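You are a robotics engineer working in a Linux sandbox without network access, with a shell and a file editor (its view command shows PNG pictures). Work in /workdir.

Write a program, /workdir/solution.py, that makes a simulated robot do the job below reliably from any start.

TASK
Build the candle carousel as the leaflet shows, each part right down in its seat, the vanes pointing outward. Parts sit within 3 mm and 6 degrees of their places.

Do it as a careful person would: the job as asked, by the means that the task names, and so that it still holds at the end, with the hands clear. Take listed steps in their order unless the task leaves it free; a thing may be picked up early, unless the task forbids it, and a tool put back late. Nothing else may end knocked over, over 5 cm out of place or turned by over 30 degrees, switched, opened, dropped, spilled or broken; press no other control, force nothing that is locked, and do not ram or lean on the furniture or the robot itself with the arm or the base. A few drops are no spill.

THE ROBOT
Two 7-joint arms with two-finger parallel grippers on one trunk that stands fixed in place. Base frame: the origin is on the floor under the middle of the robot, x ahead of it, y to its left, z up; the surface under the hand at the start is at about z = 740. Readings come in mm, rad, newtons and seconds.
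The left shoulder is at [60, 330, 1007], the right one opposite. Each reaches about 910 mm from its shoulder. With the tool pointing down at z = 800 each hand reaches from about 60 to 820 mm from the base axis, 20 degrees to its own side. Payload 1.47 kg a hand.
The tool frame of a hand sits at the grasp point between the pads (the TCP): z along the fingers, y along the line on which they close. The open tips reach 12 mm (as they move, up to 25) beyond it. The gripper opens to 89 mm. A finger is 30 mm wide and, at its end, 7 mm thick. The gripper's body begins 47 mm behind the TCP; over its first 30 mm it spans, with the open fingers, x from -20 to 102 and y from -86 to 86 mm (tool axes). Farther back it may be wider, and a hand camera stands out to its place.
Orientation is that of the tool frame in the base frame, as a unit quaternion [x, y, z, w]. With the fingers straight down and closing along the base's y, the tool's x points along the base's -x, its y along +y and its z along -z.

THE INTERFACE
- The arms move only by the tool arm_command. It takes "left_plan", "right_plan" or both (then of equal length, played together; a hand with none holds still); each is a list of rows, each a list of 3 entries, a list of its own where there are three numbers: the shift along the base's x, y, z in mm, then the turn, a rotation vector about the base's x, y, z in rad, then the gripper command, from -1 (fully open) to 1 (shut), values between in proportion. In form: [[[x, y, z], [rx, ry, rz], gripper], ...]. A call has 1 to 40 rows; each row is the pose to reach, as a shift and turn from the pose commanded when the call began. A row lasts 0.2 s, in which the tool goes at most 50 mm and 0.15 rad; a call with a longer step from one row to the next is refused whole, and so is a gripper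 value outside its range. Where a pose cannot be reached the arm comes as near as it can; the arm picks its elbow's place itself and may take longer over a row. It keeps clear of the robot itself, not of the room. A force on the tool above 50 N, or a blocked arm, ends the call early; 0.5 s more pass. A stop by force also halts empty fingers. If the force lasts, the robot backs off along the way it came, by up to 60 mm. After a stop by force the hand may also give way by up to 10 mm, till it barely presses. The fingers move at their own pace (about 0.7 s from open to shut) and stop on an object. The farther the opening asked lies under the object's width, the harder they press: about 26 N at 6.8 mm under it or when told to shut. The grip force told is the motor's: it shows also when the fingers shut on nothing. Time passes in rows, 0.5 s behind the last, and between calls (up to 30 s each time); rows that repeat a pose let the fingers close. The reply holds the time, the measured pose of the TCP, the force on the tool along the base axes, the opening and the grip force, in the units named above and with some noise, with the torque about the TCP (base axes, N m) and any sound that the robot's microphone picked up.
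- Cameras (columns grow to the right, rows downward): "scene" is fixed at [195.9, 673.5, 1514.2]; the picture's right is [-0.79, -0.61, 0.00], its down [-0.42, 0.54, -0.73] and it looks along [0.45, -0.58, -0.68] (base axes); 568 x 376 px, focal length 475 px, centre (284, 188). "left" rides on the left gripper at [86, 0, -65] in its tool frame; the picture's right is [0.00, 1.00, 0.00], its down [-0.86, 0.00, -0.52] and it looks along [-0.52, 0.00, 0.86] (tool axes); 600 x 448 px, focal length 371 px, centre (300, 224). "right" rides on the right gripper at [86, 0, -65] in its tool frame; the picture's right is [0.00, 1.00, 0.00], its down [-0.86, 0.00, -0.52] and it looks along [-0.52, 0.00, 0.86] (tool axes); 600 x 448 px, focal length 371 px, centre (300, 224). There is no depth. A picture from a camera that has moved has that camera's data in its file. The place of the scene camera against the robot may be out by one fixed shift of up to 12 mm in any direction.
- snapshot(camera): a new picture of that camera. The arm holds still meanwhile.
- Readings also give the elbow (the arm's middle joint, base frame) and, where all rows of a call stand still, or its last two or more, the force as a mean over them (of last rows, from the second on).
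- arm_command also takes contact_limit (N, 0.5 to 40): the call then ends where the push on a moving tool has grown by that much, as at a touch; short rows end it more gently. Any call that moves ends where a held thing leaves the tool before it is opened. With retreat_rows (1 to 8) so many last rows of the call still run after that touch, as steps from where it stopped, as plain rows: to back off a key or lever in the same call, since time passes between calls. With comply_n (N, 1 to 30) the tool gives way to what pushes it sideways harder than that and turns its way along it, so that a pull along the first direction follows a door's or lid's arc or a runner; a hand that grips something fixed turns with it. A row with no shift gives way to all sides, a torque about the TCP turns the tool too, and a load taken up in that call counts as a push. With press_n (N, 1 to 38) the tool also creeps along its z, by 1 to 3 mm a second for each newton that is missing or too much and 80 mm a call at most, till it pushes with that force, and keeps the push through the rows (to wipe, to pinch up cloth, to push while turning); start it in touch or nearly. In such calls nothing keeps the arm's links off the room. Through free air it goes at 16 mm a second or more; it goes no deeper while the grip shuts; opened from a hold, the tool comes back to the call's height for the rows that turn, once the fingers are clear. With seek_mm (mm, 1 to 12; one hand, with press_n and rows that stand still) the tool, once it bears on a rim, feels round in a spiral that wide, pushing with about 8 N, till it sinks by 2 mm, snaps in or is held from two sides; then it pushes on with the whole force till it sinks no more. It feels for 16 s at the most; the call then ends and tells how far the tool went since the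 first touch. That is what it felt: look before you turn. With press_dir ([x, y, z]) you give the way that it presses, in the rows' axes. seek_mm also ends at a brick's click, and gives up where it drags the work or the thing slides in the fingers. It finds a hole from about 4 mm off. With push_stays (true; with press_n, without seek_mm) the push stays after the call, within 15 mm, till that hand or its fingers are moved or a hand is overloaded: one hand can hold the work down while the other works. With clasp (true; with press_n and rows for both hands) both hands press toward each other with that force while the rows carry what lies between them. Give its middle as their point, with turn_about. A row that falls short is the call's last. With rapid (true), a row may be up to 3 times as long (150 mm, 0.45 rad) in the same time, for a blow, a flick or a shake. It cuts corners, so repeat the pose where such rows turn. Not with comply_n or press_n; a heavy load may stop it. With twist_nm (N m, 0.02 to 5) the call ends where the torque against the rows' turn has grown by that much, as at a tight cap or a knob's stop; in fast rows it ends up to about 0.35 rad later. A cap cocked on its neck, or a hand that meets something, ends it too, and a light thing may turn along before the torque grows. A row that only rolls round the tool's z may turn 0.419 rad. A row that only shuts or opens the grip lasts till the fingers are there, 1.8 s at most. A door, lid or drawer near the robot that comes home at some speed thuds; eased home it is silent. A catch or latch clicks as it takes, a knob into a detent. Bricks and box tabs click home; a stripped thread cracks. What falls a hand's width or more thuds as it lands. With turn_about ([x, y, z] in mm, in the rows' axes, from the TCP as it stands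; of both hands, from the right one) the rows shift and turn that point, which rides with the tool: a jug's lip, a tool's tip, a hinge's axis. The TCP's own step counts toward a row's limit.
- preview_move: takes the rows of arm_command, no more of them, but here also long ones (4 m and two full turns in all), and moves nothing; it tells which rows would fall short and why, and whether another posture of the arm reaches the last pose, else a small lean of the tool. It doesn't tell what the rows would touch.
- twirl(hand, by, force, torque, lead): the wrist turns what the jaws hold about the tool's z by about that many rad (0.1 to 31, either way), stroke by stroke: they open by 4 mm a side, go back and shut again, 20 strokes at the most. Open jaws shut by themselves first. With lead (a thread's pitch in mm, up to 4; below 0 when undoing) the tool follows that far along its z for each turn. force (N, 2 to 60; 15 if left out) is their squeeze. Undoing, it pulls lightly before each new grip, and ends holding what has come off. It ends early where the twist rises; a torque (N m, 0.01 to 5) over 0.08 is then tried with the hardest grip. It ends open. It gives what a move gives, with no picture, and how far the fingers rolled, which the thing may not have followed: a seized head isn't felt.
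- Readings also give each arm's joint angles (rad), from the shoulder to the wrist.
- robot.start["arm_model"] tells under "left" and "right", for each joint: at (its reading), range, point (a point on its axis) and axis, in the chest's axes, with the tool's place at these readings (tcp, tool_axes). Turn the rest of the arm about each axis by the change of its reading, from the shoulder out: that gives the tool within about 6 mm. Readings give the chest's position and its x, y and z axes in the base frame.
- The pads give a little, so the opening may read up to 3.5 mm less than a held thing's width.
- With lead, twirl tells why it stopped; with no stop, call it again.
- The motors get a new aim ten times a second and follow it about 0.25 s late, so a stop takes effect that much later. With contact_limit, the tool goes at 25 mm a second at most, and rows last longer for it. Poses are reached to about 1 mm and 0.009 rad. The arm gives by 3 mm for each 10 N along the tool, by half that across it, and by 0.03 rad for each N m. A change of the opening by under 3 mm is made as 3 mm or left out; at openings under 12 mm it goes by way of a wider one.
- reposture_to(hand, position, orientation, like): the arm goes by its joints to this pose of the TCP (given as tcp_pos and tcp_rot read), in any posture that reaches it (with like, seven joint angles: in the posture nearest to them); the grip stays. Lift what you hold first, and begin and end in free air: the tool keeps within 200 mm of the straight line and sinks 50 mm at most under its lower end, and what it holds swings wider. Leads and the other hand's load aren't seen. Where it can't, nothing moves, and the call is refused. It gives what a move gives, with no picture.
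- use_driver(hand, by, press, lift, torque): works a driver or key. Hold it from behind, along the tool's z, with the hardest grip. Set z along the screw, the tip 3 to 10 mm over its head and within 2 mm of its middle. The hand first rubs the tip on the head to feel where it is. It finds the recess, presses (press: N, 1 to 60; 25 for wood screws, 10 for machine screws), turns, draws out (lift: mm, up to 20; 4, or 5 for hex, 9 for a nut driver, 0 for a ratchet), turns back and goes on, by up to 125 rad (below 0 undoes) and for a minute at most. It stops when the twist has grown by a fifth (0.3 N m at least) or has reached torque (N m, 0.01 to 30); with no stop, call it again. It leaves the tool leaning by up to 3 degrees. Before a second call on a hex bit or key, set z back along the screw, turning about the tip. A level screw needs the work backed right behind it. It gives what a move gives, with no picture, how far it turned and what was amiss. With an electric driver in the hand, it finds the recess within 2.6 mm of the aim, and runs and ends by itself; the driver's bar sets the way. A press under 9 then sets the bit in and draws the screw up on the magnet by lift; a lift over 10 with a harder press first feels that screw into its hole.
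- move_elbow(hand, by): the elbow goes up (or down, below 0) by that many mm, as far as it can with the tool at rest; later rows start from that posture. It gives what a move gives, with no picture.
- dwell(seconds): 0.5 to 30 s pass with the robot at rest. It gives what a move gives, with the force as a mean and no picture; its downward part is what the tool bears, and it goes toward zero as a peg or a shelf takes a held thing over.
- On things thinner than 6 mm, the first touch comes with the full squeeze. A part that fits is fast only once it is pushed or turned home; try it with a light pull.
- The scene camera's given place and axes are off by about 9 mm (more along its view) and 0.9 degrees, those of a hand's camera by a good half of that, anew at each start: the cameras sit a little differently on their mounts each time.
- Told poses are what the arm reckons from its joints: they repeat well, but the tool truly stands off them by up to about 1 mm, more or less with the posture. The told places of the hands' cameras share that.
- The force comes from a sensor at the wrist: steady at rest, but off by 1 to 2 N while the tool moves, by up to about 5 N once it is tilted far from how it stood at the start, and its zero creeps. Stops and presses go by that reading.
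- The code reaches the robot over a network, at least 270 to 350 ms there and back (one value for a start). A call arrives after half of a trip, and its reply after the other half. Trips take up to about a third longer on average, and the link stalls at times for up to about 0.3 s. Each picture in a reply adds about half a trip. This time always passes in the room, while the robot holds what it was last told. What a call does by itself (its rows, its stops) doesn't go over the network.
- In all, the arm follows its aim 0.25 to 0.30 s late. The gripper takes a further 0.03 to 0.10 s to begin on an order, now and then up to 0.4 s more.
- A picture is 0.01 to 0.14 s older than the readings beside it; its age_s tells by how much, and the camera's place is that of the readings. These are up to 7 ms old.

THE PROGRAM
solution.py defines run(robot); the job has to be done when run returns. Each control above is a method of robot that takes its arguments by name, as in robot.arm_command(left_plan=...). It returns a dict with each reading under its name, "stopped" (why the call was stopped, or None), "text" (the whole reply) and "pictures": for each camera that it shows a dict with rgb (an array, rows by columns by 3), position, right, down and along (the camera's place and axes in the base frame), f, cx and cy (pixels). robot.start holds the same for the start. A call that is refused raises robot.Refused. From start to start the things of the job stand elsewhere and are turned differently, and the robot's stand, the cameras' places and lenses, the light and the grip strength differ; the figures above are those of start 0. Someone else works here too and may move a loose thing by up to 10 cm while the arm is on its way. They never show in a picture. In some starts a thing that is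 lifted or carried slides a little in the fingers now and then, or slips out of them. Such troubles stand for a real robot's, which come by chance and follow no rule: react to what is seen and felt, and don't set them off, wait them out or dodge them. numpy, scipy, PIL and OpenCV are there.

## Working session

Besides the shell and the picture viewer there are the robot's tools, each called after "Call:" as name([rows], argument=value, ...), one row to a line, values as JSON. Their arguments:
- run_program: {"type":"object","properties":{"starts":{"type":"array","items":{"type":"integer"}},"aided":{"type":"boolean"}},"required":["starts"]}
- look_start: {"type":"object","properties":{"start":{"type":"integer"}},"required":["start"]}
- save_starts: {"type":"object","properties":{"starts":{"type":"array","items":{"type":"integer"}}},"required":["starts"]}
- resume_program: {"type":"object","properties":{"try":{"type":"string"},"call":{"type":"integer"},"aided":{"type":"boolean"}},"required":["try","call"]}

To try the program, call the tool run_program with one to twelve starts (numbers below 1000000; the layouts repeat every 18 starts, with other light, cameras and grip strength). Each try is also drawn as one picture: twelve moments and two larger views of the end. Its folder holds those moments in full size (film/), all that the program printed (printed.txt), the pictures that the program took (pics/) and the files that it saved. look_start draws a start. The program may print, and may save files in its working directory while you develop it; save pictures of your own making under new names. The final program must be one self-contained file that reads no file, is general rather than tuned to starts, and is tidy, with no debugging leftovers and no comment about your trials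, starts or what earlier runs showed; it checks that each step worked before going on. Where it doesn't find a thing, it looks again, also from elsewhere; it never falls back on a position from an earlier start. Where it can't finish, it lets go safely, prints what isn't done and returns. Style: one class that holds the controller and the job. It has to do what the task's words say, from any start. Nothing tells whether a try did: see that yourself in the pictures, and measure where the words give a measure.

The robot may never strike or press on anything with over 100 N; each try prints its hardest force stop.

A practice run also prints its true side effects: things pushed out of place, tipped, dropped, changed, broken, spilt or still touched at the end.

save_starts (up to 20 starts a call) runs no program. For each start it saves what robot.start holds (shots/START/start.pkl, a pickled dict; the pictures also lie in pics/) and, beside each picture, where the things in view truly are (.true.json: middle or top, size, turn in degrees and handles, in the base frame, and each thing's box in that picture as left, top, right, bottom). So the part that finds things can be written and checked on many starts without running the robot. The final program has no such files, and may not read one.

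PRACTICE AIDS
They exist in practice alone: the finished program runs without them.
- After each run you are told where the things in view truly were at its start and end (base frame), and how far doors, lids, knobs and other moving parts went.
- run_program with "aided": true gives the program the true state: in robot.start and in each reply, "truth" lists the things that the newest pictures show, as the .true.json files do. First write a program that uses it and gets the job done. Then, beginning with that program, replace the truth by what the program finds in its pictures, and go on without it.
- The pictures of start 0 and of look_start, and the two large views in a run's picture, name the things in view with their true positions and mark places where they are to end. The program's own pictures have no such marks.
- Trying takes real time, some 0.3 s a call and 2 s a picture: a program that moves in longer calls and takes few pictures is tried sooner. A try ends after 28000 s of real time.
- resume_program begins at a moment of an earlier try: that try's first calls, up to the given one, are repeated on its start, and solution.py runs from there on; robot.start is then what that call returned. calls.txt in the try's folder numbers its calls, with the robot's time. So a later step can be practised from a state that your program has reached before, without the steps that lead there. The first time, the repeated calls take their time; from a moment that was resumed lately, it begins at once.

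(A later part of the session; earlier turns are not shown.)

```bash
cd /workdir; ls; wc src/*; cat src/a_geom.py src/b_parts.py
```

```text
pics
runs
shots
solution.py
src
start0
tmp
   56   221  1669 src/a_geom.py
   94   649  4992 src/b_parts.py
  174  1225  9724 src/c_vision.py
  140   914  7610 src/d_search.py
  188  1436 10420 src/e_plan.py
  435  2510 23646 src/f_job.py
 1087  6955 58061 total
"""Builds the candle carousel with two arms, guided by the cameras on the hands.

Lengths are in mm and poses are 4 x 4 matrices. A part's frame has z up and its origin under its middle.
"""
from functools import cache
from itertools import product
from types import SimpleNamespace

import cv2
import numpy as np
from numpy.linalg import inv, norm
from scipy.spatial import ConvexHull
from scipy.spatial.transform import Rotation

TABLE = 740.0
SIDE = {"left": 1, "right": -1}


# ---------------------------------------------------------------- geometry

def frame(turn, at):
    """Pose(s) from rotation matrices and positions."""
    pose = np.zeros(np.shape(turn)[:-2] + (4, 4))
    pose[..., :3, :3], pose[..., :3, 3], pose[..., 3, 3] = turn, at, 1
    return pose


def shift(x=0.0, y=0.0, z=0.0):
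    return frame(np.eye(3), (x, y, z))


def screw(step):
    """Pose from a shift and a rotation vector."""
    return frame(Rotation.from_rotvec(step[3:]).as_matrix(), step[:3])


def turn(axis, degrees):
    return screw(np.radians(degrees) * np.eye(6)["xyz".index(axis) + 3])


def gap(start, end):
    """Shift and rotation vector that lead from one pose to another, in the outer axes."""
    relative = end[..., :3, :3] @ np.swapaxes(start[..., :3, :3], -1, -2)
    return np.concatenate([end[..., :3, 3] - start[..., :3, 3], Rotation.from_matrix(relative).as_rotvec()], -1)


def between(start, end, share):
    step = gap(start, end) * share
    return frame(screw(step)[:3, :3] @ start[:3, :3], start[:3, 3] + step[:3])


def apply(pose, points):
    return points @ np.swapaxes(pose[..., :3, :3], -1, -2) + pose[..., None, :3, 3]


DOWN = turn("y", 180)


# ---------------------------------------------------------------- shapes

def lathe(*profile, at=(0, 0), corners=32, phase=0.0):
    """Corner points of a body of revolution, from (radius, height) pairs."""
    angles = np.radians(phase + np.arange(corners) * 360 / corners)
    return np.array([(at[0] + r * np.cos(a), at[1] + r * np.sin(a), z) for r, z in profile for a in angles])


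def block(xs, ys, zs):
    return np.array(list(product(xs, ys, zs)), float)


def circle(radius, count, phase=0.0):
    return lathe((radius, 0), corners=count, phase=phase)[:, :2]


def piece(colour, points, traced=True):
    """A convex piece of one colour. Only the outlines of traced pieces are sought in pictures."""
    flat = np.ptp(points[:, 2]) == 0
    hull = ConvexHull(np.vstack([points, points - (0, 0, 0.01)]) if flat else points)
    return SimpleNamespace(colour=colour, points=points, traced=traced, flat=flat,
                           planes=np.unique(hull.equations.round(5), axis=0))


def plate(colour, outline, height):
    """An upright prism that is traced by the rim of its top."""
    return [piece(colour, np.vstack([outline, outline + (0, 0, height)]), False), piece(colour, outline + (0, 0, height))]


def hole(radius, z, at=(0, 0), **form):
    return piece("dark", lathe((radius, z), at=at, **form))


def rack(length, width, height, screws):
    return [piece("brown", block((-length / 2, length / 2), (-width / 2, width / 2), (0, height)))] + [
        piece("white", lathe((3.2, height + 0.5), at=(x, 0))) for x in (-screws, screws)]


def tip(opening):
    """How far the fingers reach beyond the tool's origin."""
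    return np.sqrt(55 ** 2 - (opening / 2 - 9) ** 2) - 30


def fingers(opening):
    end, pieces = tip(opening) - 2.2, []
    for side in (-1, 1):
        for x, ys, zs, traced in ((14.8, (0.13, 2.25), (-38, 1.13), True), (15.67, (2.25, 7), (-38, 0), True),
                                  (7.5, (7, 14), (-38, -8.9), True), (22, (2, 40), (-50, -32), False)):
            pieces.append(piece("black", block((-x, x), side * (opening / 2 + np.array(ys)), end + np.array(zs)), traced))
    return pieces


CUPS, PILLAR_HOLES, TREE_HOLES, VANE_HOLES = circle(85, 4, 45), circle(66, 2), circle(30, 3, 90), circle(18.5, 6)
BLADE = np.array([(x, s * y, z) for x, y in ((34, 9.1), (87.8, 20.8), (97.8, 12)) for s in (-1, 1) for z in (-1, 1)])
SHAPES = {
    "base": plate("brown", lathe((116.9, 0), corners=8, phase=22.5), 22) + [hole(5.28, 21.7, at) for at in PILLAR_HOLES]
    + [piece("brass", lathe((14.3, 24.6))), piece("brass", lathe((2.5, 24), (2.5, 32)), False)]
    + [piece("brass", lathe(*form, at=at)) for at in CUPS for form in ([(17.2, 24.6)], [(10.5, 24), (10.5, 40)])],
    "turntable": plate("white", lathe((43.7, 0), corners=64), 10) + [hole(3.05, 9.6, at) for at in TREE_HOLES]
    + [piece("white", lathe((9, 10), (9, 32)), False), hole(3.1, 31)],
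    "tree": [piece("green", lathe((11.3, 13.5), (11.3, 22.7))), piece("green", lathe((8.9, 22.7), (8.9, 33.7))),
             piece("green", lathe((6.5, 33.7), (6.5, 42), (0.8, 55))), piece("brown", lathe((2.7, 0), (2.7, 13.5)))],
    "pillar": [piece("wood", lathe((9, 13), (9, 133))), piece("wood", lathe((5, 133), (5, 143.5), (4, 146))),
               piece("wood", lathe((4, 0), (5, 2.5), (5, 13)))],
    "beam": plate("red", block((-82, 82), (-12, 12), [0]), 14) + [hole(3.4, 13.3)] + [hole(5.4, 13.3, at) for at in PILLAR_HOLES],
    "spindle": [piece("brass", lathe((1.8, 0), (2.8, 2), (2.8, 127))), piece("brass", lathe((7.9, 127), (7.9, 141))),
                piece("brass", lathe((2.8, 141), (2.8, 161), (1.8, 164)))],
    "candle": [piece("red", lathe((6.75, 0), (6.75, 60), (2.3, 67)))],
    "hub": plate("red", lathe((27.3, 0), corners=48), 16) + [hole(3.2, 15.5)]
    + [hole(5.33, 15.5, at, corners=4, phase=45 + 60 * k) for k, at in enumerate(VANE_HOLES)],
    "vane": [piece("wood", block((-4.9, 36.6), (-5, 5), (0, 11.5))), piece("wood", apply(shift(z=5.6) @ turn("x", 30), BLADE)),
             piece("wood", block((-3.5, 3.5), (-3.5, 3.5), (-11.7, 0)))],
    "vane rack": rack(200, 22, 22, 92), "candle rack": rack(210, 30, 19, 97),
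    "pillar rack": rack(180, 30, 29.5, 82), "tree rack": rack(170, 30, 13.5, 77),
    "leaflet": [piece("paper", apply(turn("y", 29.8), block((0, 3), (-213, 213), (0, 305))))],
}


def thing(kind, pose, parent=None, pieces=None):
    """Something with a pose, which is relative to its parent (a hand or the part it sits on) if it has one."""
    return SimpleNamespace(kind=kind, pose=pose, parent=parent, pieces=SHAPES[kind] if pieces is None else pieces)


def located(item, view=None):
    """Pose in the base frame. A view's hand counts where it was when the picture was taken."""
    if view is not None and item is view.hand:
        return view.tool
    return item.pose if item.parent is None else located(item.parent, view) @ item.pose


def lineage(item):
    return [] if item is None else [item] + lineage(item.parent)
```

```bash
cd /workdir; cat src/c_vision.py src/d_search.py
```

```text
# ---------------------------------------------------------------- pictures

FOCAL, CENTRE = 370.6, np.array([299.5, 223.5])
MOUNT = shift(86.3, 0, -64.5) @ turn("y", -31.13) @ turn("z", 90)
TABLE_GREY = 140.0
# Colour clusters: middle and spread of log lightness, log red/green and log green/blue, with the table as grey.
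TINTS = {
    "table": [(4.95, 0.0, 0.0, 0.17, 0.025, 0.03), (4.35, 0.0, 0.0, 0.3, 0.04, 0.045)],
    "white": [(5.4, 0.01, 0.01, 0.11, 0.025, 0.03)],
    "paper": [(5.2, 0.04, 0.085, 0.12, 0.025, 0.03), (4.92, 0.06, 0.13, 0.14, 0.025, 0.035)],
    "brown": [(3.71, 0.45, 0.31, 0.35, 0.08, 0.09), (4.48, 0.37, 0.26, 0.15, 0.04, 0.05), (4.62, 0.3, 0.2, 0.16, 0.05, 0.04)],
    "wood": [(4.45, 0.35, 0.49, 0.22, 0.05, 0.06), (4.76, 0.27, 0.42, 0.13, 0.04, 0.05),
             (5.04, 0.18, 0.36, 0.11, 0.035, 0.045), (5.23, 0.11, 0.28, 0.11, 0.035, 0.05)],
    "brass": [(3.72, 0.55, 1.1, 0.25, 0.13, 0.26), (4.25, 0.39, 1.03, 0.25, 0.08, 0.24),
              (4.73, 0.26, 0.87, 0.14, 0.05, 0.1), (5.1, 0.12, 0.64, 0.16, 0.06, 0.12)],
    "red": [(3.75, 1.5, 0.13, 0.3, 0.22, 0.07), (4.42, 1.07, 0.04, 0.16, 0.12, 0.06), (4.72, 0.72, 0.03, 0.2, 0.17, 0.05)],
    "green": [(3.85, -0.68, 0.6, 0.25, 0.14, 0.12)],
    "dark": [(2.9, 0.2, 0.04, 0.3, 0.3, 0.08)],
}
TINT_NAMES = np.array([name for name, clusters in TINTS.items() for _ in clusters])
TINT_FORMS = np.vstack(list(TINTS.values())).astype(np.float32)


def tints(rgb):
    """For each pixel, the chance that it belongs to each colour cluster."""
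    log = np.log(np.maximum(rgb, 0) + 12)
    score = -np.log(TINT_FORMS[:, 3:]).sum(1)
    for k, value in enumerate((log.mean(-1), log[..., 0] - log[..., 1], log[..., 1] - log[..., 2])):
        score = score - 4 * np.log1p(((value[..., None] - TINT_FORMS[:, k]) / TINT_FORMS[:, k + 3]) ** 2 / 7)
    chance = np.exp(score - score.max(-1, keepdims=True))
    return chance / chance.sum(-1, keepdims=True)


def project(points):
    return points[..., :2] / np.maximum(points[..., 2:], 1.0) * FOCAL + CENTRE


def in_picture(pixels, border=5):
    return (abs(pixels - CENTRE) < CENTRE - border).all(-1)


def in_camera(item, view):
    return inv(located(view.hand.camera, view)) @ located(item, view)


def contour(flat, points, step):
    """Evenly spaced points on the convex outline that the points have in a projection, and its outward normals."""
    first = cv2.convexHull(flat.astype(np.float32), returnPoints=False)[:, 0]
    second = np.roll(first, -1)
    sides = flat[second] - flat[first]
    lengths = norm(sides, axis=1) + 1e-9
    ends = np.cumsum(lengths)
    count = int(np.clip(ends[-1] / step, 8, 300))
    along = (np.arange(count) + 0.5) * ends[-1] / count
    k = np.searchsorted(ends, along)
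    rest = ((ends[k] - along) / lengths[k])[:, None]
    return points[first[k]] * rest + points[second[k]] * (1 - rest), sides[k, ::-1] * (1, -1) / lengths[k, None]


def first_hits(view, things, pixels):
    """Depth and colour of the nearest piece that each pixel looks at, and the id of the thing it belongs to."""
    depth, colour, owner = np.full(len(pixels), np.inf), np.full(len(pixels), "", "U8"), np.zeros(len(pixels), int)
    rays = np.c_[(pixels - CENTRE) / FOCAL, np.ones(len(pixels))]
    for item in things:
        pose = in_camera(item, view)
        eye = inv(pose)[:3, 3]
        for part in item.pieces:
            corners = project(apply(pose, part.points))
            near = np.flatnonzero(((pixels >= corners.min(0)) & (pixels <= corners.max(0))).all(1))
            if len(near):
                slope = rays[near] @ pose[:3, :3] @ part.planes[:, :3].T + 1e-12
                reach = -(part.planes[:, :3] @ eye + part.planes[:, 3]) / slope
                enter, leave = np.where(slope < 0, reach, 0).max(1), np.where(slope > 0, reach, np.inf).min(1)
                front = enter - 1.5 * (part.colour == "dark")
                hit = (enter < leave) & (front < depth[near])
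                depth[near[hit]], colour[near[hit]], owner[near[hit]] = front[hit], part.colour, id(item)
    return depth, colour, owner


def outline(view, item, others):
    """The points of a thing's outlines that should show against another colour."""
    pose, rows = in_camera(item, view), [np.zeros((0, 6))]
    for k, part in enumerate(item.pieces):
        corners = apply(pose, part.points)
        if part.traced and corners[:, 2].min() > 5:
            points, normals = contour(project(corners), part.points, 3)
            rows.append(np.c_[points, normals, np.full(len(points), k)])
    rows = np.vstack(rows)
    rows = rows[in_picture(project(apply(pose, rows[:, :3])))]
    seen, normals, index = apply(pose, rows[:, :3]), rows[:, 3:5], rows[:, 5].astype(int)
    own = np.array([part.colour for part in item.pieces])[index]
    things = [item] + [other for other in others + [view.fingers] if other is not item]
    both = np.vstack([project(seen) - normals, project(seen) + 2.5 * normals])
    (_, depth), (inner, outer), (owner, _) = (np.split(values, 2) for values in first_hits(view, things, both))
    keep = (owner == id(item)) & (inner == own) & (outer != own) & (outer != "black") & (depth > seen[:, 2] - 4)
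    return SimpleNamespace(view=view, item=item, points=rows[keep, :3], normals=normals[keep], index=index[keep], colour=own[keep])


def find_edges(trace, width):
    """Seeks each outline point's edge across the outline, within so many pixels."""
    pixels = project(apply(in_camera(trace.item, trace.view), trace.points))
    offsets = np.arange(-width - 3, width + 3.1, 0.5)
    spots = (pixels[:, None] + offsets[:, None] * trace.normals[:, None]).astype(np.float32)
    strips = cv2.remap(trace.view.image, spots, None, cv2.INTER_LINEAR, borderMode=cv2.BORDER_REPLICATE)
    match = (tints(strips) * (trace.colour[:, None, None] == TINT_NAMES)).sum(-1)
    shade = -np.log(strips.sum(-1) + 30)
    match = np.where(np.isin(trace.colour, ("dark", "black"))[:, None], shade, match)
    change = norm(strips[:, 4:-8] - strips[:, 8:-4], axis=-1)
    fall = match[:, 2:-10] - match[:, 10:-2]
    merit = np.clip(fall, 0, 0.6) * np.sqrt(change) * np.exp(-0.3 * (offsets[6:-6] / width) ** 2)
    row, best = np.arange(len(pixels)), merit.argmax(1)
    window = strips[row[:, None], best[:, None] + np.arange(1, 12)]
    across = window[:, :2].mean(1) - window[:, -2:].mean(1)
    slope = np.maximum(-np.diff(np.einsum("ijk,ik->ij", window, across)), 0) ** 2
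    offset = offsets[best + 6] + slope @ (np.arange(10) / 2 - 2.25) / (slope.sum(1) + 1e-9)
    trace.edges = pixels + offset[:, None] * trace.normals
    trace.found = (fall[row, best] > 0.25) & (change[row, best] > 6)


def misses(trace):
    """How far each outline point lies from its edge, and how that changes with the point's place before the camera."""
    seen = apply(in_camera(trace.item, trace.view), trace.points)
    slope = np.c_[trace.normals, -(trace.normals * seen[:, :2]).sum(1) / seen[:, 2]] * FOCAL / seen[:, 2:]
    return ((project(seen) - trace.edges) * trace.normals).sum(1), slope, seen


def freedom(item, shifts, degrees, pivot=None):
    """How far a thing may be off its pose, along and about the axes of a pivot frame (else its parent's, at its origin)."""
    pivot = shift(*item.pose[:3, 3]) if pivot is None else pivot
    spread = np.r_[np.broadcast_to(shifts, 3), np.radians(np.broadcast_to(degrees, 3))]
    return SimpleNamespace(item=item, spread=spread, pivot=pivot, rest=inv(pivot) @ item.pose)


def fit(views, freedoms, traced, others, widths=(8, 4, 2)):
    """Moves the free things till the outlines of the traced ones lie on the edges in the pictures."""
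    steps, prior = np.zeros((len(freedoms), 6)), np.concatenate([free.spread for free in freedoms]) ** -2.0
    for width in widths:
        traces = [outline(view, view.fingers if item == "fingers" else item, others) for view in views for item in traced]
        traces = [trace for trace in traces if len(trace.points)]
        for trace in traces:
            find_edges(trace, width)
        for scale in (width / 2, width / 3, width / 4, width / 4):
            normal, pull = np.diag(prior), -prior * steps.ravel()
            for trace in traces:
                miss, slope, seen = misses(trace)
                jac = np.zeros((len(miss), len(freedoms), 6))
                camera = trace.view.hand.camera
                for k, free in enumerate(freedoms):
                    sign = any(free.item is link for link in lineage(trace.item)) - (free.item is camera)
                    if sign:
                        axes = in_camera(free.item, trace.view) @ inv(free.rest)
                        lever = np.cross(seen - axes[:3, 3], slope)
                        jac[:, k] = sign * np.c_[slope @ axes[:3, :3], lever @ axes[:3, :3]]
                jac = jac.reshape(len(miss), -1)
                weight = trace.found / (1 + (miss / scale) ** 2) / max(scale, 0.8) ** 2
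                normal += jac.T @ (jac * weight[:, None])
                pull -= jac.T @ (miss * weight)
            steps += np.linalg.solve(normal, pull).reshape(-1, 6)
            for free, step in zip(freedoms, steps):
                free.item.pose = free.pivot @ screw(step) @ free.rest
    return traces


def support(traces, item):
    """The share of a thing's visible outline that lies on edges (small pieces count more), and its length in points."""
    hits = total = count = 0
    for trace in traces:
        if trace.item is item:
            weight = np.bincount(trace.index)[trace.index] ** -0.5
            hits += weight @ (trace.found & (abs(misses(trace)[0]) < 1.3))
            total, count = total + weight.sum(), count + len(weight)
    return hits / max(total, 1e-9), count


# ---------------------------------------------------------------- finding things

CELL, CORNER, GRID = 2.0, np.array([220.0, -760.0]), (400, 760)
FIXTURES = {"leaflet": 1, "vane rack": 2, "candle rack": 1, "pillar rack": 1, "tree rack": 1}
PARTS = {"turntable": 1, "tree": 3, "pillar": 2, "beam": 1, "spindle": 1, "candle": 4, "hub": 1, "vane": 6}
# The ways in which a thing may rest: its pose over the table, and the turn after which it looks the same.
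RESTS = {
    "leaflet": [(turn("z", -45), 90)], "base": [(shift(), 180)], "vane rack": [(shift(), 180)], "candle rack": [(shift(), 180)],
    "pillar rack": [(shift(), 180)], "tree rack": [(shift(), 180)], "turntable": [(shift(), 120)],
    "tree": [(shift(), 1)], "pillar": [(shift(z=17), 1)], "beam": [(shift(), 180)], "spindle": [(shift(z=4), 1)],
    "candle": [(shift(z=4), 1)], "hub": [(shift(), 60)],
    "vane": [(shift(z=22.6) @ turn("y", 4), 360), (shift(z=11.5) @ turn("y", 8) @ turn("x", -34), 360)],
}


def middle(kind):
    points = np.vstack([part.points for part in SHAPES[kind]])
    return (points.min(0) + points.max(0)) / 2


def centre(item):
    return apply(located(item), middle(item.kind)[None])[0]


def depth_in(item, points):
    """How deep each point lies in a thing; below zero outside it."""
    local = apply(inv(located(item)), points)
    return np.max([-(local @ part.planes[:, :3].T + part.planes[:, 3]).max(1) for part in item.pieces], 0)


def probes(kind, rest):
    """Points that show a resting thing's main colour, and points beside it or in its holes that don't."""
    item, inside, outside = thing(kind, rest), [], []
    for part in item.pieces:
        points = apply(rest, part.points)
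        size = np.ptp(points, axis=0)
        if part.colour == item.pieces[0].colour and part.traced:
            rim, normals = contour(points[:, :2], points, max(size[:2].max() / 8, 5))
            if size[2] > 2 * size[:2].max():
                rim[:, 2] = points[:, 2].min() + size[2] * np.linspace(0.2, 0.9, len(rim))
            margin = np.c_[normals, np.zeros(len(rim))] * max(size[:2].max() / 40, 2.5)
            inside.append(rim - margin)
            outside.append(rim + 1.8 * margin)
        elif part.flat and part.colour != "white":
            outside.append(np.tile(points.mean(0), (2, 1)))
    return np.vstack(inside), np.vstack(outside)


def colour_map(views, colour, height):
    """Over the table's grid: how well the pictures agree that there is this colour at this height."""
    total = np.zeros(GRID[::-1] + (2,), np.float32)
    lens = np.array([[FOCAL, 0, CENTRE[0]], [0, FOCAL, CENTRE[1]], [0, 0, 1]])
    for view in views:
        if colour not in view.layers:
            free = np.ones(view.image.shape[:2], np.float32)
            for part in view.fingers.pieces:
                corners = project(apply(in_camera(view.fingers, view), part.points))
                cv2.fillConvexPoly(free, cv2.convexHull(corners.astype(np.int32)), 0)
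            chances = tints(view.image)
            view.layers = {name: (255 * np.dstack([chances[..., TINT_NAMES == name].sum(-1) * free, free])).astype(np.uint8)
                           for name in set(TINT_NAMES)}
        pose = inv(located(view.hand.camera, view)) @ shift(*CORNER, height) @ np.diag([CELL, CELL, 1, 1])
        total += cv2.warpPerspective(view.layers[colour], lens @ pose[:3, [0, 1, 3]], GRID,
                                     flags=cv2.INTER_LINEAR | cv2.WARP_INVERSE_MAP)
    return (total[..., 0] / np.maximum(total[..., 1], 128)).T.copy()


def table_top(views):
    """The convex outline of the table, as far as the pictures show it."""
    grey = cv2.erode((colour_map(views, "table", TABLE) > 0.5).astype(np.uint8), np.ones((9, 9)))
    patch = max(cv2.findContours(grey, cv2.RETR_EXTERNAL, cv2.CHAIN_APPROX_SIMPLE)[0], key=cv2.contourArea)
    return ConvexHull(CORNER + CELL * patch[:, 0, ::-1]).equations - (0, 0, 10)


def on_table(table, points):
    return (points[..., :2] @ table[:, :2].T + table[:, 2]).max(-1) < 0


def guesses(views, kind, rest, period, maps, table):
    """The poses in this rest at which the colours fit best, each with its score."""
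    colour = SHAPES[kind][0].colour
    rest = shift(*-apply(rest, middle(kind)[None])[0, :2], TABLE) @ rest
    inside, outside = probes(kind, rest)
    points = np.vstack([inside, outside])
    weights = np.r_[np.full(len(inside), 1 / len(inside)), np.full(len(outside), -1 / len(outside))]
    levels = (np.round(np.r_[points[:, 2], np.median(inside[:, 2])] / 5) * 5).astype(int)
    for level in set(levels):
        if (colour, level) not in maps:
            maps[colour, level] = colour_map(views, colour, level)
    reach = norm(points[:, :2], axis=1).max()
    stride = 1 + int(reach / 70)
    cells = np.argwhere(cv2.blur(maps[colour, levels[-1]], (int(reach / 4) + 1,) * 2)[::stride, ::stride] > 0.15) * stride
    cells = cells[on_table(table, CORNER + CELL * cells)]
    yaws = np.arange(0, period, np.clip(250 / reach, 3, 10))
    scores, index = np.zeros((len(yaws), len(cells)), np.float32), cells @ (GRID[1], 1)
    for score, yaw in zip(scores, yaws):
        offsets = np.round(apply(turn("z", yaw), points)[:, :2] / CELL).astype(int) @ (GRID[1], 1)
        for offset, level, weight in zip(offsets, levels, weights):
            score += weight * maps[colour, level].take(index + offset, mode="clip")
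    best, found = scores.max(0), []
    while len(cells) and best.max() > 0.2 and len(found) < 12:
        k = best.argmax()
        found.append((best[k], shift(*CORNER + CELL * cells[k]) @ turn("z", yaws[scores[:, k].argmax()]) @ rest))
        best[norm(cells - cells[k], axis=1) * CELL < max(12, reach / 2)] = 0
    return found


def overlaps(item, others):
    """Whether a thing would share its room with one of the others; parts may stand in racks."""
    points = item.pieces[0].points
    heart = (points.min(0) + points.max(0)) / 2
    core = apply(located(item), np.vstack([heart + share * (points - heart) for share in (0.1, 0.3, 0.5, 0.7)]))
    return any((depth_in(other, core) > -1).mean() > 0.3 for other in others)


def best_views(views, item):
    """The views that show most of a thing's outline."""
    showing = [view for view in views if in_picture(project(apply(in_camera(item, view), item.pieces[0].points))).any()]
    return sorted(showing, key=lambda view: -len(outline(view, item, []).points))[:4]


def discover(views, wanted, known, table, rests=RESTS):
    """Finds up to the wanted number of each kind in the pictures, besides the known things."""
    maps, checked, found = {}, [], []
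    for kind, count in wanted.items():
        options = [guess for rest, period in rests[kind] for guess in guesses(views, kind, rest, period, maps, table)]
        options = [(score, thing(kind, pose)) for score, pose in sorted(options, key=lambda guess: -guess[0])]
        for score, item in [option for option in options if not overlaps(option[1], known)][:count + 6]:
            lean = 3 if kind == "vane" else 0.5
            traces = fit(best_views(views, item), [freedom(item, (5, 5, 1), (lean, lean, 8))], [item], known, (6, 3, 2))
            share, length = support(traces, item)
            item.info = (round(float(score), 2), round(share, 2), length)
            if share > 0.45 and length > 15:
                checked.append((2 * share + score, item))
    for _, item in sorted(checked, key=lambda pair: -pair[0]):
        if sum(other.kind == item.kind for other in found) < wanted[item.kind] and not overlaps(item, known + found):
            found.append(item)
    return found
```

```bash
cd /workdir; cat src/e_plan.py
```

```text
# ---------------------------------------------------------------- reach and room

def read_arm(model, chest):
    """An arm's joint axes in the base frame."""
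    return SimpleNamespace(
        at=np.array(model["at"]), limits=np.array(model["range"]).T, points=apply(chest, np.array(model["point"])),
        axes=np.array(model["axis"]) @ chest[:3, :3].T / norm(model["axis"], axis=1)[:, None],
        tool=chest @ frame(Rotation.from_matrix(np.transpose(model["tool_axes"])).as_matrix(), model["tcp"]))


def forward(arm, angles):
    """Tool poses, joint axes and joint points for rows of joint angles."""
    pose, axes, points = np.eye(4)[None].repeat(len(angles), 0), [], []
    for axis, point, angle in zip(arm.axes, arm.points, (angles - arm.at).T):
        axes.append(pose[:, :3, :3] @ axis)
        points.append(pose[:, :3, :3] @ point + pose[:, :3, 3])
        rotation = Rotation.from_rotvec(angle[:, None] * axis).as_matrix()
        pose = pose @ frame(rotation, point - rotation @ point)
    return pose @ arm.tool, np.stack(axes, 1), np.stack(points, 1)


def inverse(arm, side, poses, seeds=None):
    """Joint angles that reach the poses with the elbow up (or near the seeds), and whether they do."""
    if seeds is None:
        out = (poses @ shift(z=-250))[:, :2, 3] - arm.points[0, :2]
        bearing = -side * np.arctan2(out[:, 1], out[:, 0])
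        seeds = np.tile([0, 0.3, 0, 1.6, 0, 1.2, 0], (len(poses), 1))
        seeds[:, 0] = bearing
        seeds[:, 1] = (norm(out, axis=1) - 420) / 350
        seeds[:, 3] = 2.0 - seeds[:, 1]
        reached, axes, _ = forward(arm, seeds)
        relative = Rotation.from_matrix(np.swapaxes(reached[:, :3, :3], 1, 2) @ poses[:, :3, :3]).as_quat(canonical=True)
        seeds[:, 6] = 2 * np.arctan2(relative[:, 2], relative[:, 3]) * np.sign(axes[0, 6] @ reached[0, :3, 2])
    low, high = arm.limits[0] + 0.2, arm.limits[1] - 0.2
    low[3] = 0.62
    angles = np.clip(seeds, low, high)
    for _ in range(25):
        reached, axes, points = forward(arm, angles)
        error = gap(reached, poses) / [300, 300, 300, 1, 1, 1]
        if abs(error).max() < 2e-4:
            break
        jac = np.concatenate([np.cross(axes, reached[:, None, :3, 3] - points) / 300, axes], 2)
        free = np.ones_like(angles)
        for _ in range(2):
            j = jac * free[..., None]
            step = (j @ np.linalg.solve(np.swapaxes(j, 1, 2) @ j + 0.002 * np.eye(6), error[..., None]))[..., 0]
            free = ~((angles >= high) & (step > 0) | (angles <= low) & (step < 0)) * free
        angles = np.clip(angles + step * 0.4 / np.maximum(0.4, abs(step).max(1, keepdims=True)), low, high)
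    return angles, norm(error, axis=1) < 0.003


def awkwardness(angles):
    """A cost for a stretched or swivelled elbow, and for a wrist that is straight or near its end."""
    return (9 * np.maximum(0.95 - angles[..., 3], 0) + 5 * np.maximum(abs(angles[..., 6]) - 2.55, 0)
            + 7 * np.maximum(0.35 - abs(angles[..., 5]), 0) + 1.5 * abs(angles[..., 2]) + 0.3 * abs(angles[..., 4]))


@cache
def cloud(kind):
    """Points on the surface of a kind of thing."""
    spacing, found = {"leaflet": 12, "base": 4}.get(kind, 3), []
    for part in SHAPES[kind]:
        for a, b, c in [] if part.flat else part.points[ConvexHull(part.points).simplices]:
            steps = np.linspace(0, 1, int(max(norm(b - a), norm(c - a), norm(c - b)) / spacing * 1.5) + 2)
            u, v = (grid.reshape(-1, 1) for grid in np.meshgrid(steps, steps))
            found.append(a + u * (b - a) + u * v * (c - b))
    points = np.vstack(found)
    cells = np.round(points / spacing).astype(int)
    outermost = np.argsort(-norm(points - points.mean(0), axis=1))
    return points[outermost[np.unique(cells[outermost], axis=0, return_index=True)[1]]]


def clouds(things):
    return np.vstack([np.zeros((0, 3))] + [apply(located(item), cloud(item.kind)) for item in things])


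def hand_boxes(opening, narrowest):
    """The gripper as boxes in the tool frame, mirrored in y: low corner, high corner and the margin to keep."""
    end, half = tip(opening), opening / 2
    return np.array([
        (-15.7, narrowest / 2, end - 38, 15.7, half + 7, tip(narrowest), 0.8),
        (-7.5, half, end - 38, 7.5, half + 14, end - 10, 1.5), (-15, half, -47, 15, half + 20, end - 30, 3),
        (-15, half, -47, 15, half + 28, end - 38, 3), (-15, half, -77, 15, half + 43, end - 55, 4),
        (-21, 0, -77, 21, 51, -47, 5), (-30, 0, -105, 30, 51, -77, 6), (-42, 0, -250, 42, 51, -105, 6),
        (-62, 0, -125, -30, 22, -76, 6), (72, 0, -105, 114, 14, -56, 8), (35, 0, -128, 80, 10, -88, 8)])


def room(poses, boxes, points, floor=-np.inf):
    """For each pose, how far the boxes stay from the points and over the floor, beyond their margins (25 at most)."""
    low, high, margin = boxes[:, :3], boxes[:, 3:6], boxes[:, 6]
    corners = np.array([block((a[0], b[0]), (-b[1], b[1]), (a[2], b[2])) for a, b in zip(low, high)])
    heights = (corners @ poses[:, None, 2, :3, None])[..., 0].min(-1) + poses[:, None, 2, 3]
    result = np.minimum((heights - margin).min(1) - floor, 25)
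    points = points[points[:, 2] > heights.min() - 35]
    for k in np.flatnonzero(result > -1):
        local = apply(inv(poses[k]), points[points[:, 2] > heights[k].min() - 35])
        local[:, 1] = abs(local[:, 1])
        local = local[((local > low.min(0) - 35) & (local < high.max(0) + 35)).all(1), None]
        if len(local):
            apart = np.maximum(low - local, local - high)
            distance = norm(np.maximum(apart, 0), axis=2) + np.minimum(apart.max(2), 0)
            result[k] = min(result[k], (distance - margin).min())
    return result


def link_room(arm, angles, points):
    """For each posture, how far the forearm and the wrist stay from the points."""
    poses, _, joints = forward(arm, angles)
    result = np.full(len(angles), 25.0)
    for k, (elbow, wrist, knuckle) in enumerate(zip(joints[:, 3], joints[:, 5], (poses @ shift(z=-247))[:, :3, 3])):
        near = points[points[:, 2] > min(elbow[2], wrist[2], knuckle[2]) - 95]
        for start, end in ((elbow, wrist), (wrist, knuckle)) if len(near) else ():
            share = np.clip((near - start) @ (end - start) / norm(end - start) ** 2, 0, 1)[:, None]
            result[k] = min(result[k], norm(near - start - share * (end - start), axis=1).min() - 68)
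    return result


def spaced(poses, length, angle):
    """Indices into a dense path such that each step is at most that long and turns at most that far."""
    steps = gap(poses[:-1], poses[1:])
    along = np.r_[0, np.cumsum(np.maximum(norm(steps[:, :3], axis=1) / length, norm(steps[:, 3:], axis=1) / angle))]
    return np.searchsorted(along, np.linspace(0, along[-1], int(along[-1]) + 2)[1:] - 1e-9)


# ---------------------------------------------------------------- grasps and seats

# For each kind: the width where it is gripped, the fingers' play before they shut, where along its x and how low
# they may reach, and the turns about its z after which it fits the fingers or its seat alike.
ROUND = tuple(range(0, 360, 15))
GRIPS = {
    "turntable": SimpleNamespace(width=18, play=12, places=[(0, 13)], spins=ROUND),
    "tree": SimpleNamespace(width=22.6, play=8, places=[(0, 13.5)], spins=ROUND),
    "pillar": SimpleNamespace(width=18, play=10, places=[(0, 106)], spins=ROUND),
    "beam": SimpleNamespace(width=24, play=8, places=[(0, 2.5), (30, 2.5), (-30, 2.5)], spins=(0, 180)),
    "spindle": SimpleNamespace(width=15.8, play=10, places=[(0, 124)], spins=ROUND),
    "candle": SimpleNamespace(width=13.5, play=10, places=[(0, 38)], spins=ROUND),
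    "hub": SimpleNamespace(width=54.6, play=10, places=[(0, 2.5)], spins=ROUND),
    "vane": SimpleNamespace(width=10, play=6, places=[(16.5, 2), (12, 2), (16.5, 3.5)], spins=(0,)),
}
# The leaflet's steps: the kind of part, what it sits on, how deep it sinks and its seats.
STEPS = [
    ("turntable", "base", 7.5, [shift(z=24.6)]),
    ("tree", "turntable", 8, [shift(*at, 2) for at in TREE_HOLES]),
    ("pillar", "base", 13, [shift(*at, 9) for at in PILLAR_HOLES]),
    ("beam", "base", 13, [shift(z=142)]),
    ("spindle", "base", 112, [shift(z=44)]),
    ("candle", "base", 15, [shift(*at, 25) for at in CUPS]),
    ("hub", "spindle", 23, [shift(z=141)]),
    ("vane", "hub", 11.7, [shift(*VANE_HOLES[k], 16) @ turn("z", 60 * k) for k in (0, 3, 1, 4, 2, 5)]),
]


@cache
def grasps(kind):
    """Tool poses in a part's frame, each with a cost, cheapest first. A pitch above zero raises the camera."""
    grip, found = GRIPS[kind], []
    flips = (0, 180) if kind == "vane" else (0,)
    for (k, (x, low)), flip, pitch in product(enumerate(grip.places), flips, (0, 8, -8, 16, -16, 25, -25, 35, 45, 55)):
        aside = np.clip(pitch / 3, -9, 9) * (len(grip.spins) > 2)
        lift = (15.7 - abs(aside)) * abs(np.sin(np.radians(pitch)))
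        pose = shift(x, 0, low + lift) @ turn("z", flip) @ DOWN @ turn("y", pitch) @ shift(aside, 0, -tip(grip.width))
        boxes = hand_boxes(grip.width + 3, grip.width + 3)
        if room(pose[None], boxes, cloud(kind))[0] > -0.3:
            found.append((abs(pitch) / 12 + (pitch < 0) * 0.3 + 0.8 * k + flip / 70, pose))
    return sorted(found, key=lambda grasp: grasp[0])


def hover_height(seat):
    return seat.sink + {"spindle": 20, "hub": 60}.get(seat.kind, 40)


@cache
def part_boxes(kind):
    return np.array([(*part.points.min(0) * (1, 0, 1), *abs(part.points).max(0)[:2] * (0, 1) + part.points.max(0)[:2] * (1, 0),
                      part.points[:, 2].max(), 2) for part in SHAPES[kind] if not part.flat])


HOVER, LIFT, RETREAT = 80, 50, 70
SPIRAL = [(0, 0), (0, 0)] + [tuple(at) for radius, count in ((0.9, 6), (1.8, 9)) for at in circle(radius, count)]
# How far a seated part may be off, in mm and degrees.
PLAY = {"turntable": ((0.3, 0.3, 0.1), (0.1, 0.1, 4)), "pillar": ((0.2, 0.2, 0.05), (0.1, 0.1, 0.1)),
        "beam": ((0.4, 0.4, 0.1), (0.2, 0.1, 0.3)), "spindle": ((0.2, 0.2, 0.1), (0.3, 0.3, 0.1)),
        "hub": ((0.3, 0.3, 0.2), (1, 1, 5))}
# Where a hand stops to look the table over, as x, y, yaw and pitch on its own side.
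STATIONS = [[(600, 130, 10, 0), (600, 400, 40, 0), (640, 420, 180, 31), (430, 420, 180, 31), (450, 150, 170, 31), (640, 150, 170, 31)],
            [(400, 280, 180, 20), (540, 540, 190, 31), (690, 290, 180, 40), (550, 280, 180, 31), (600, 20, 150, 35)]]
```

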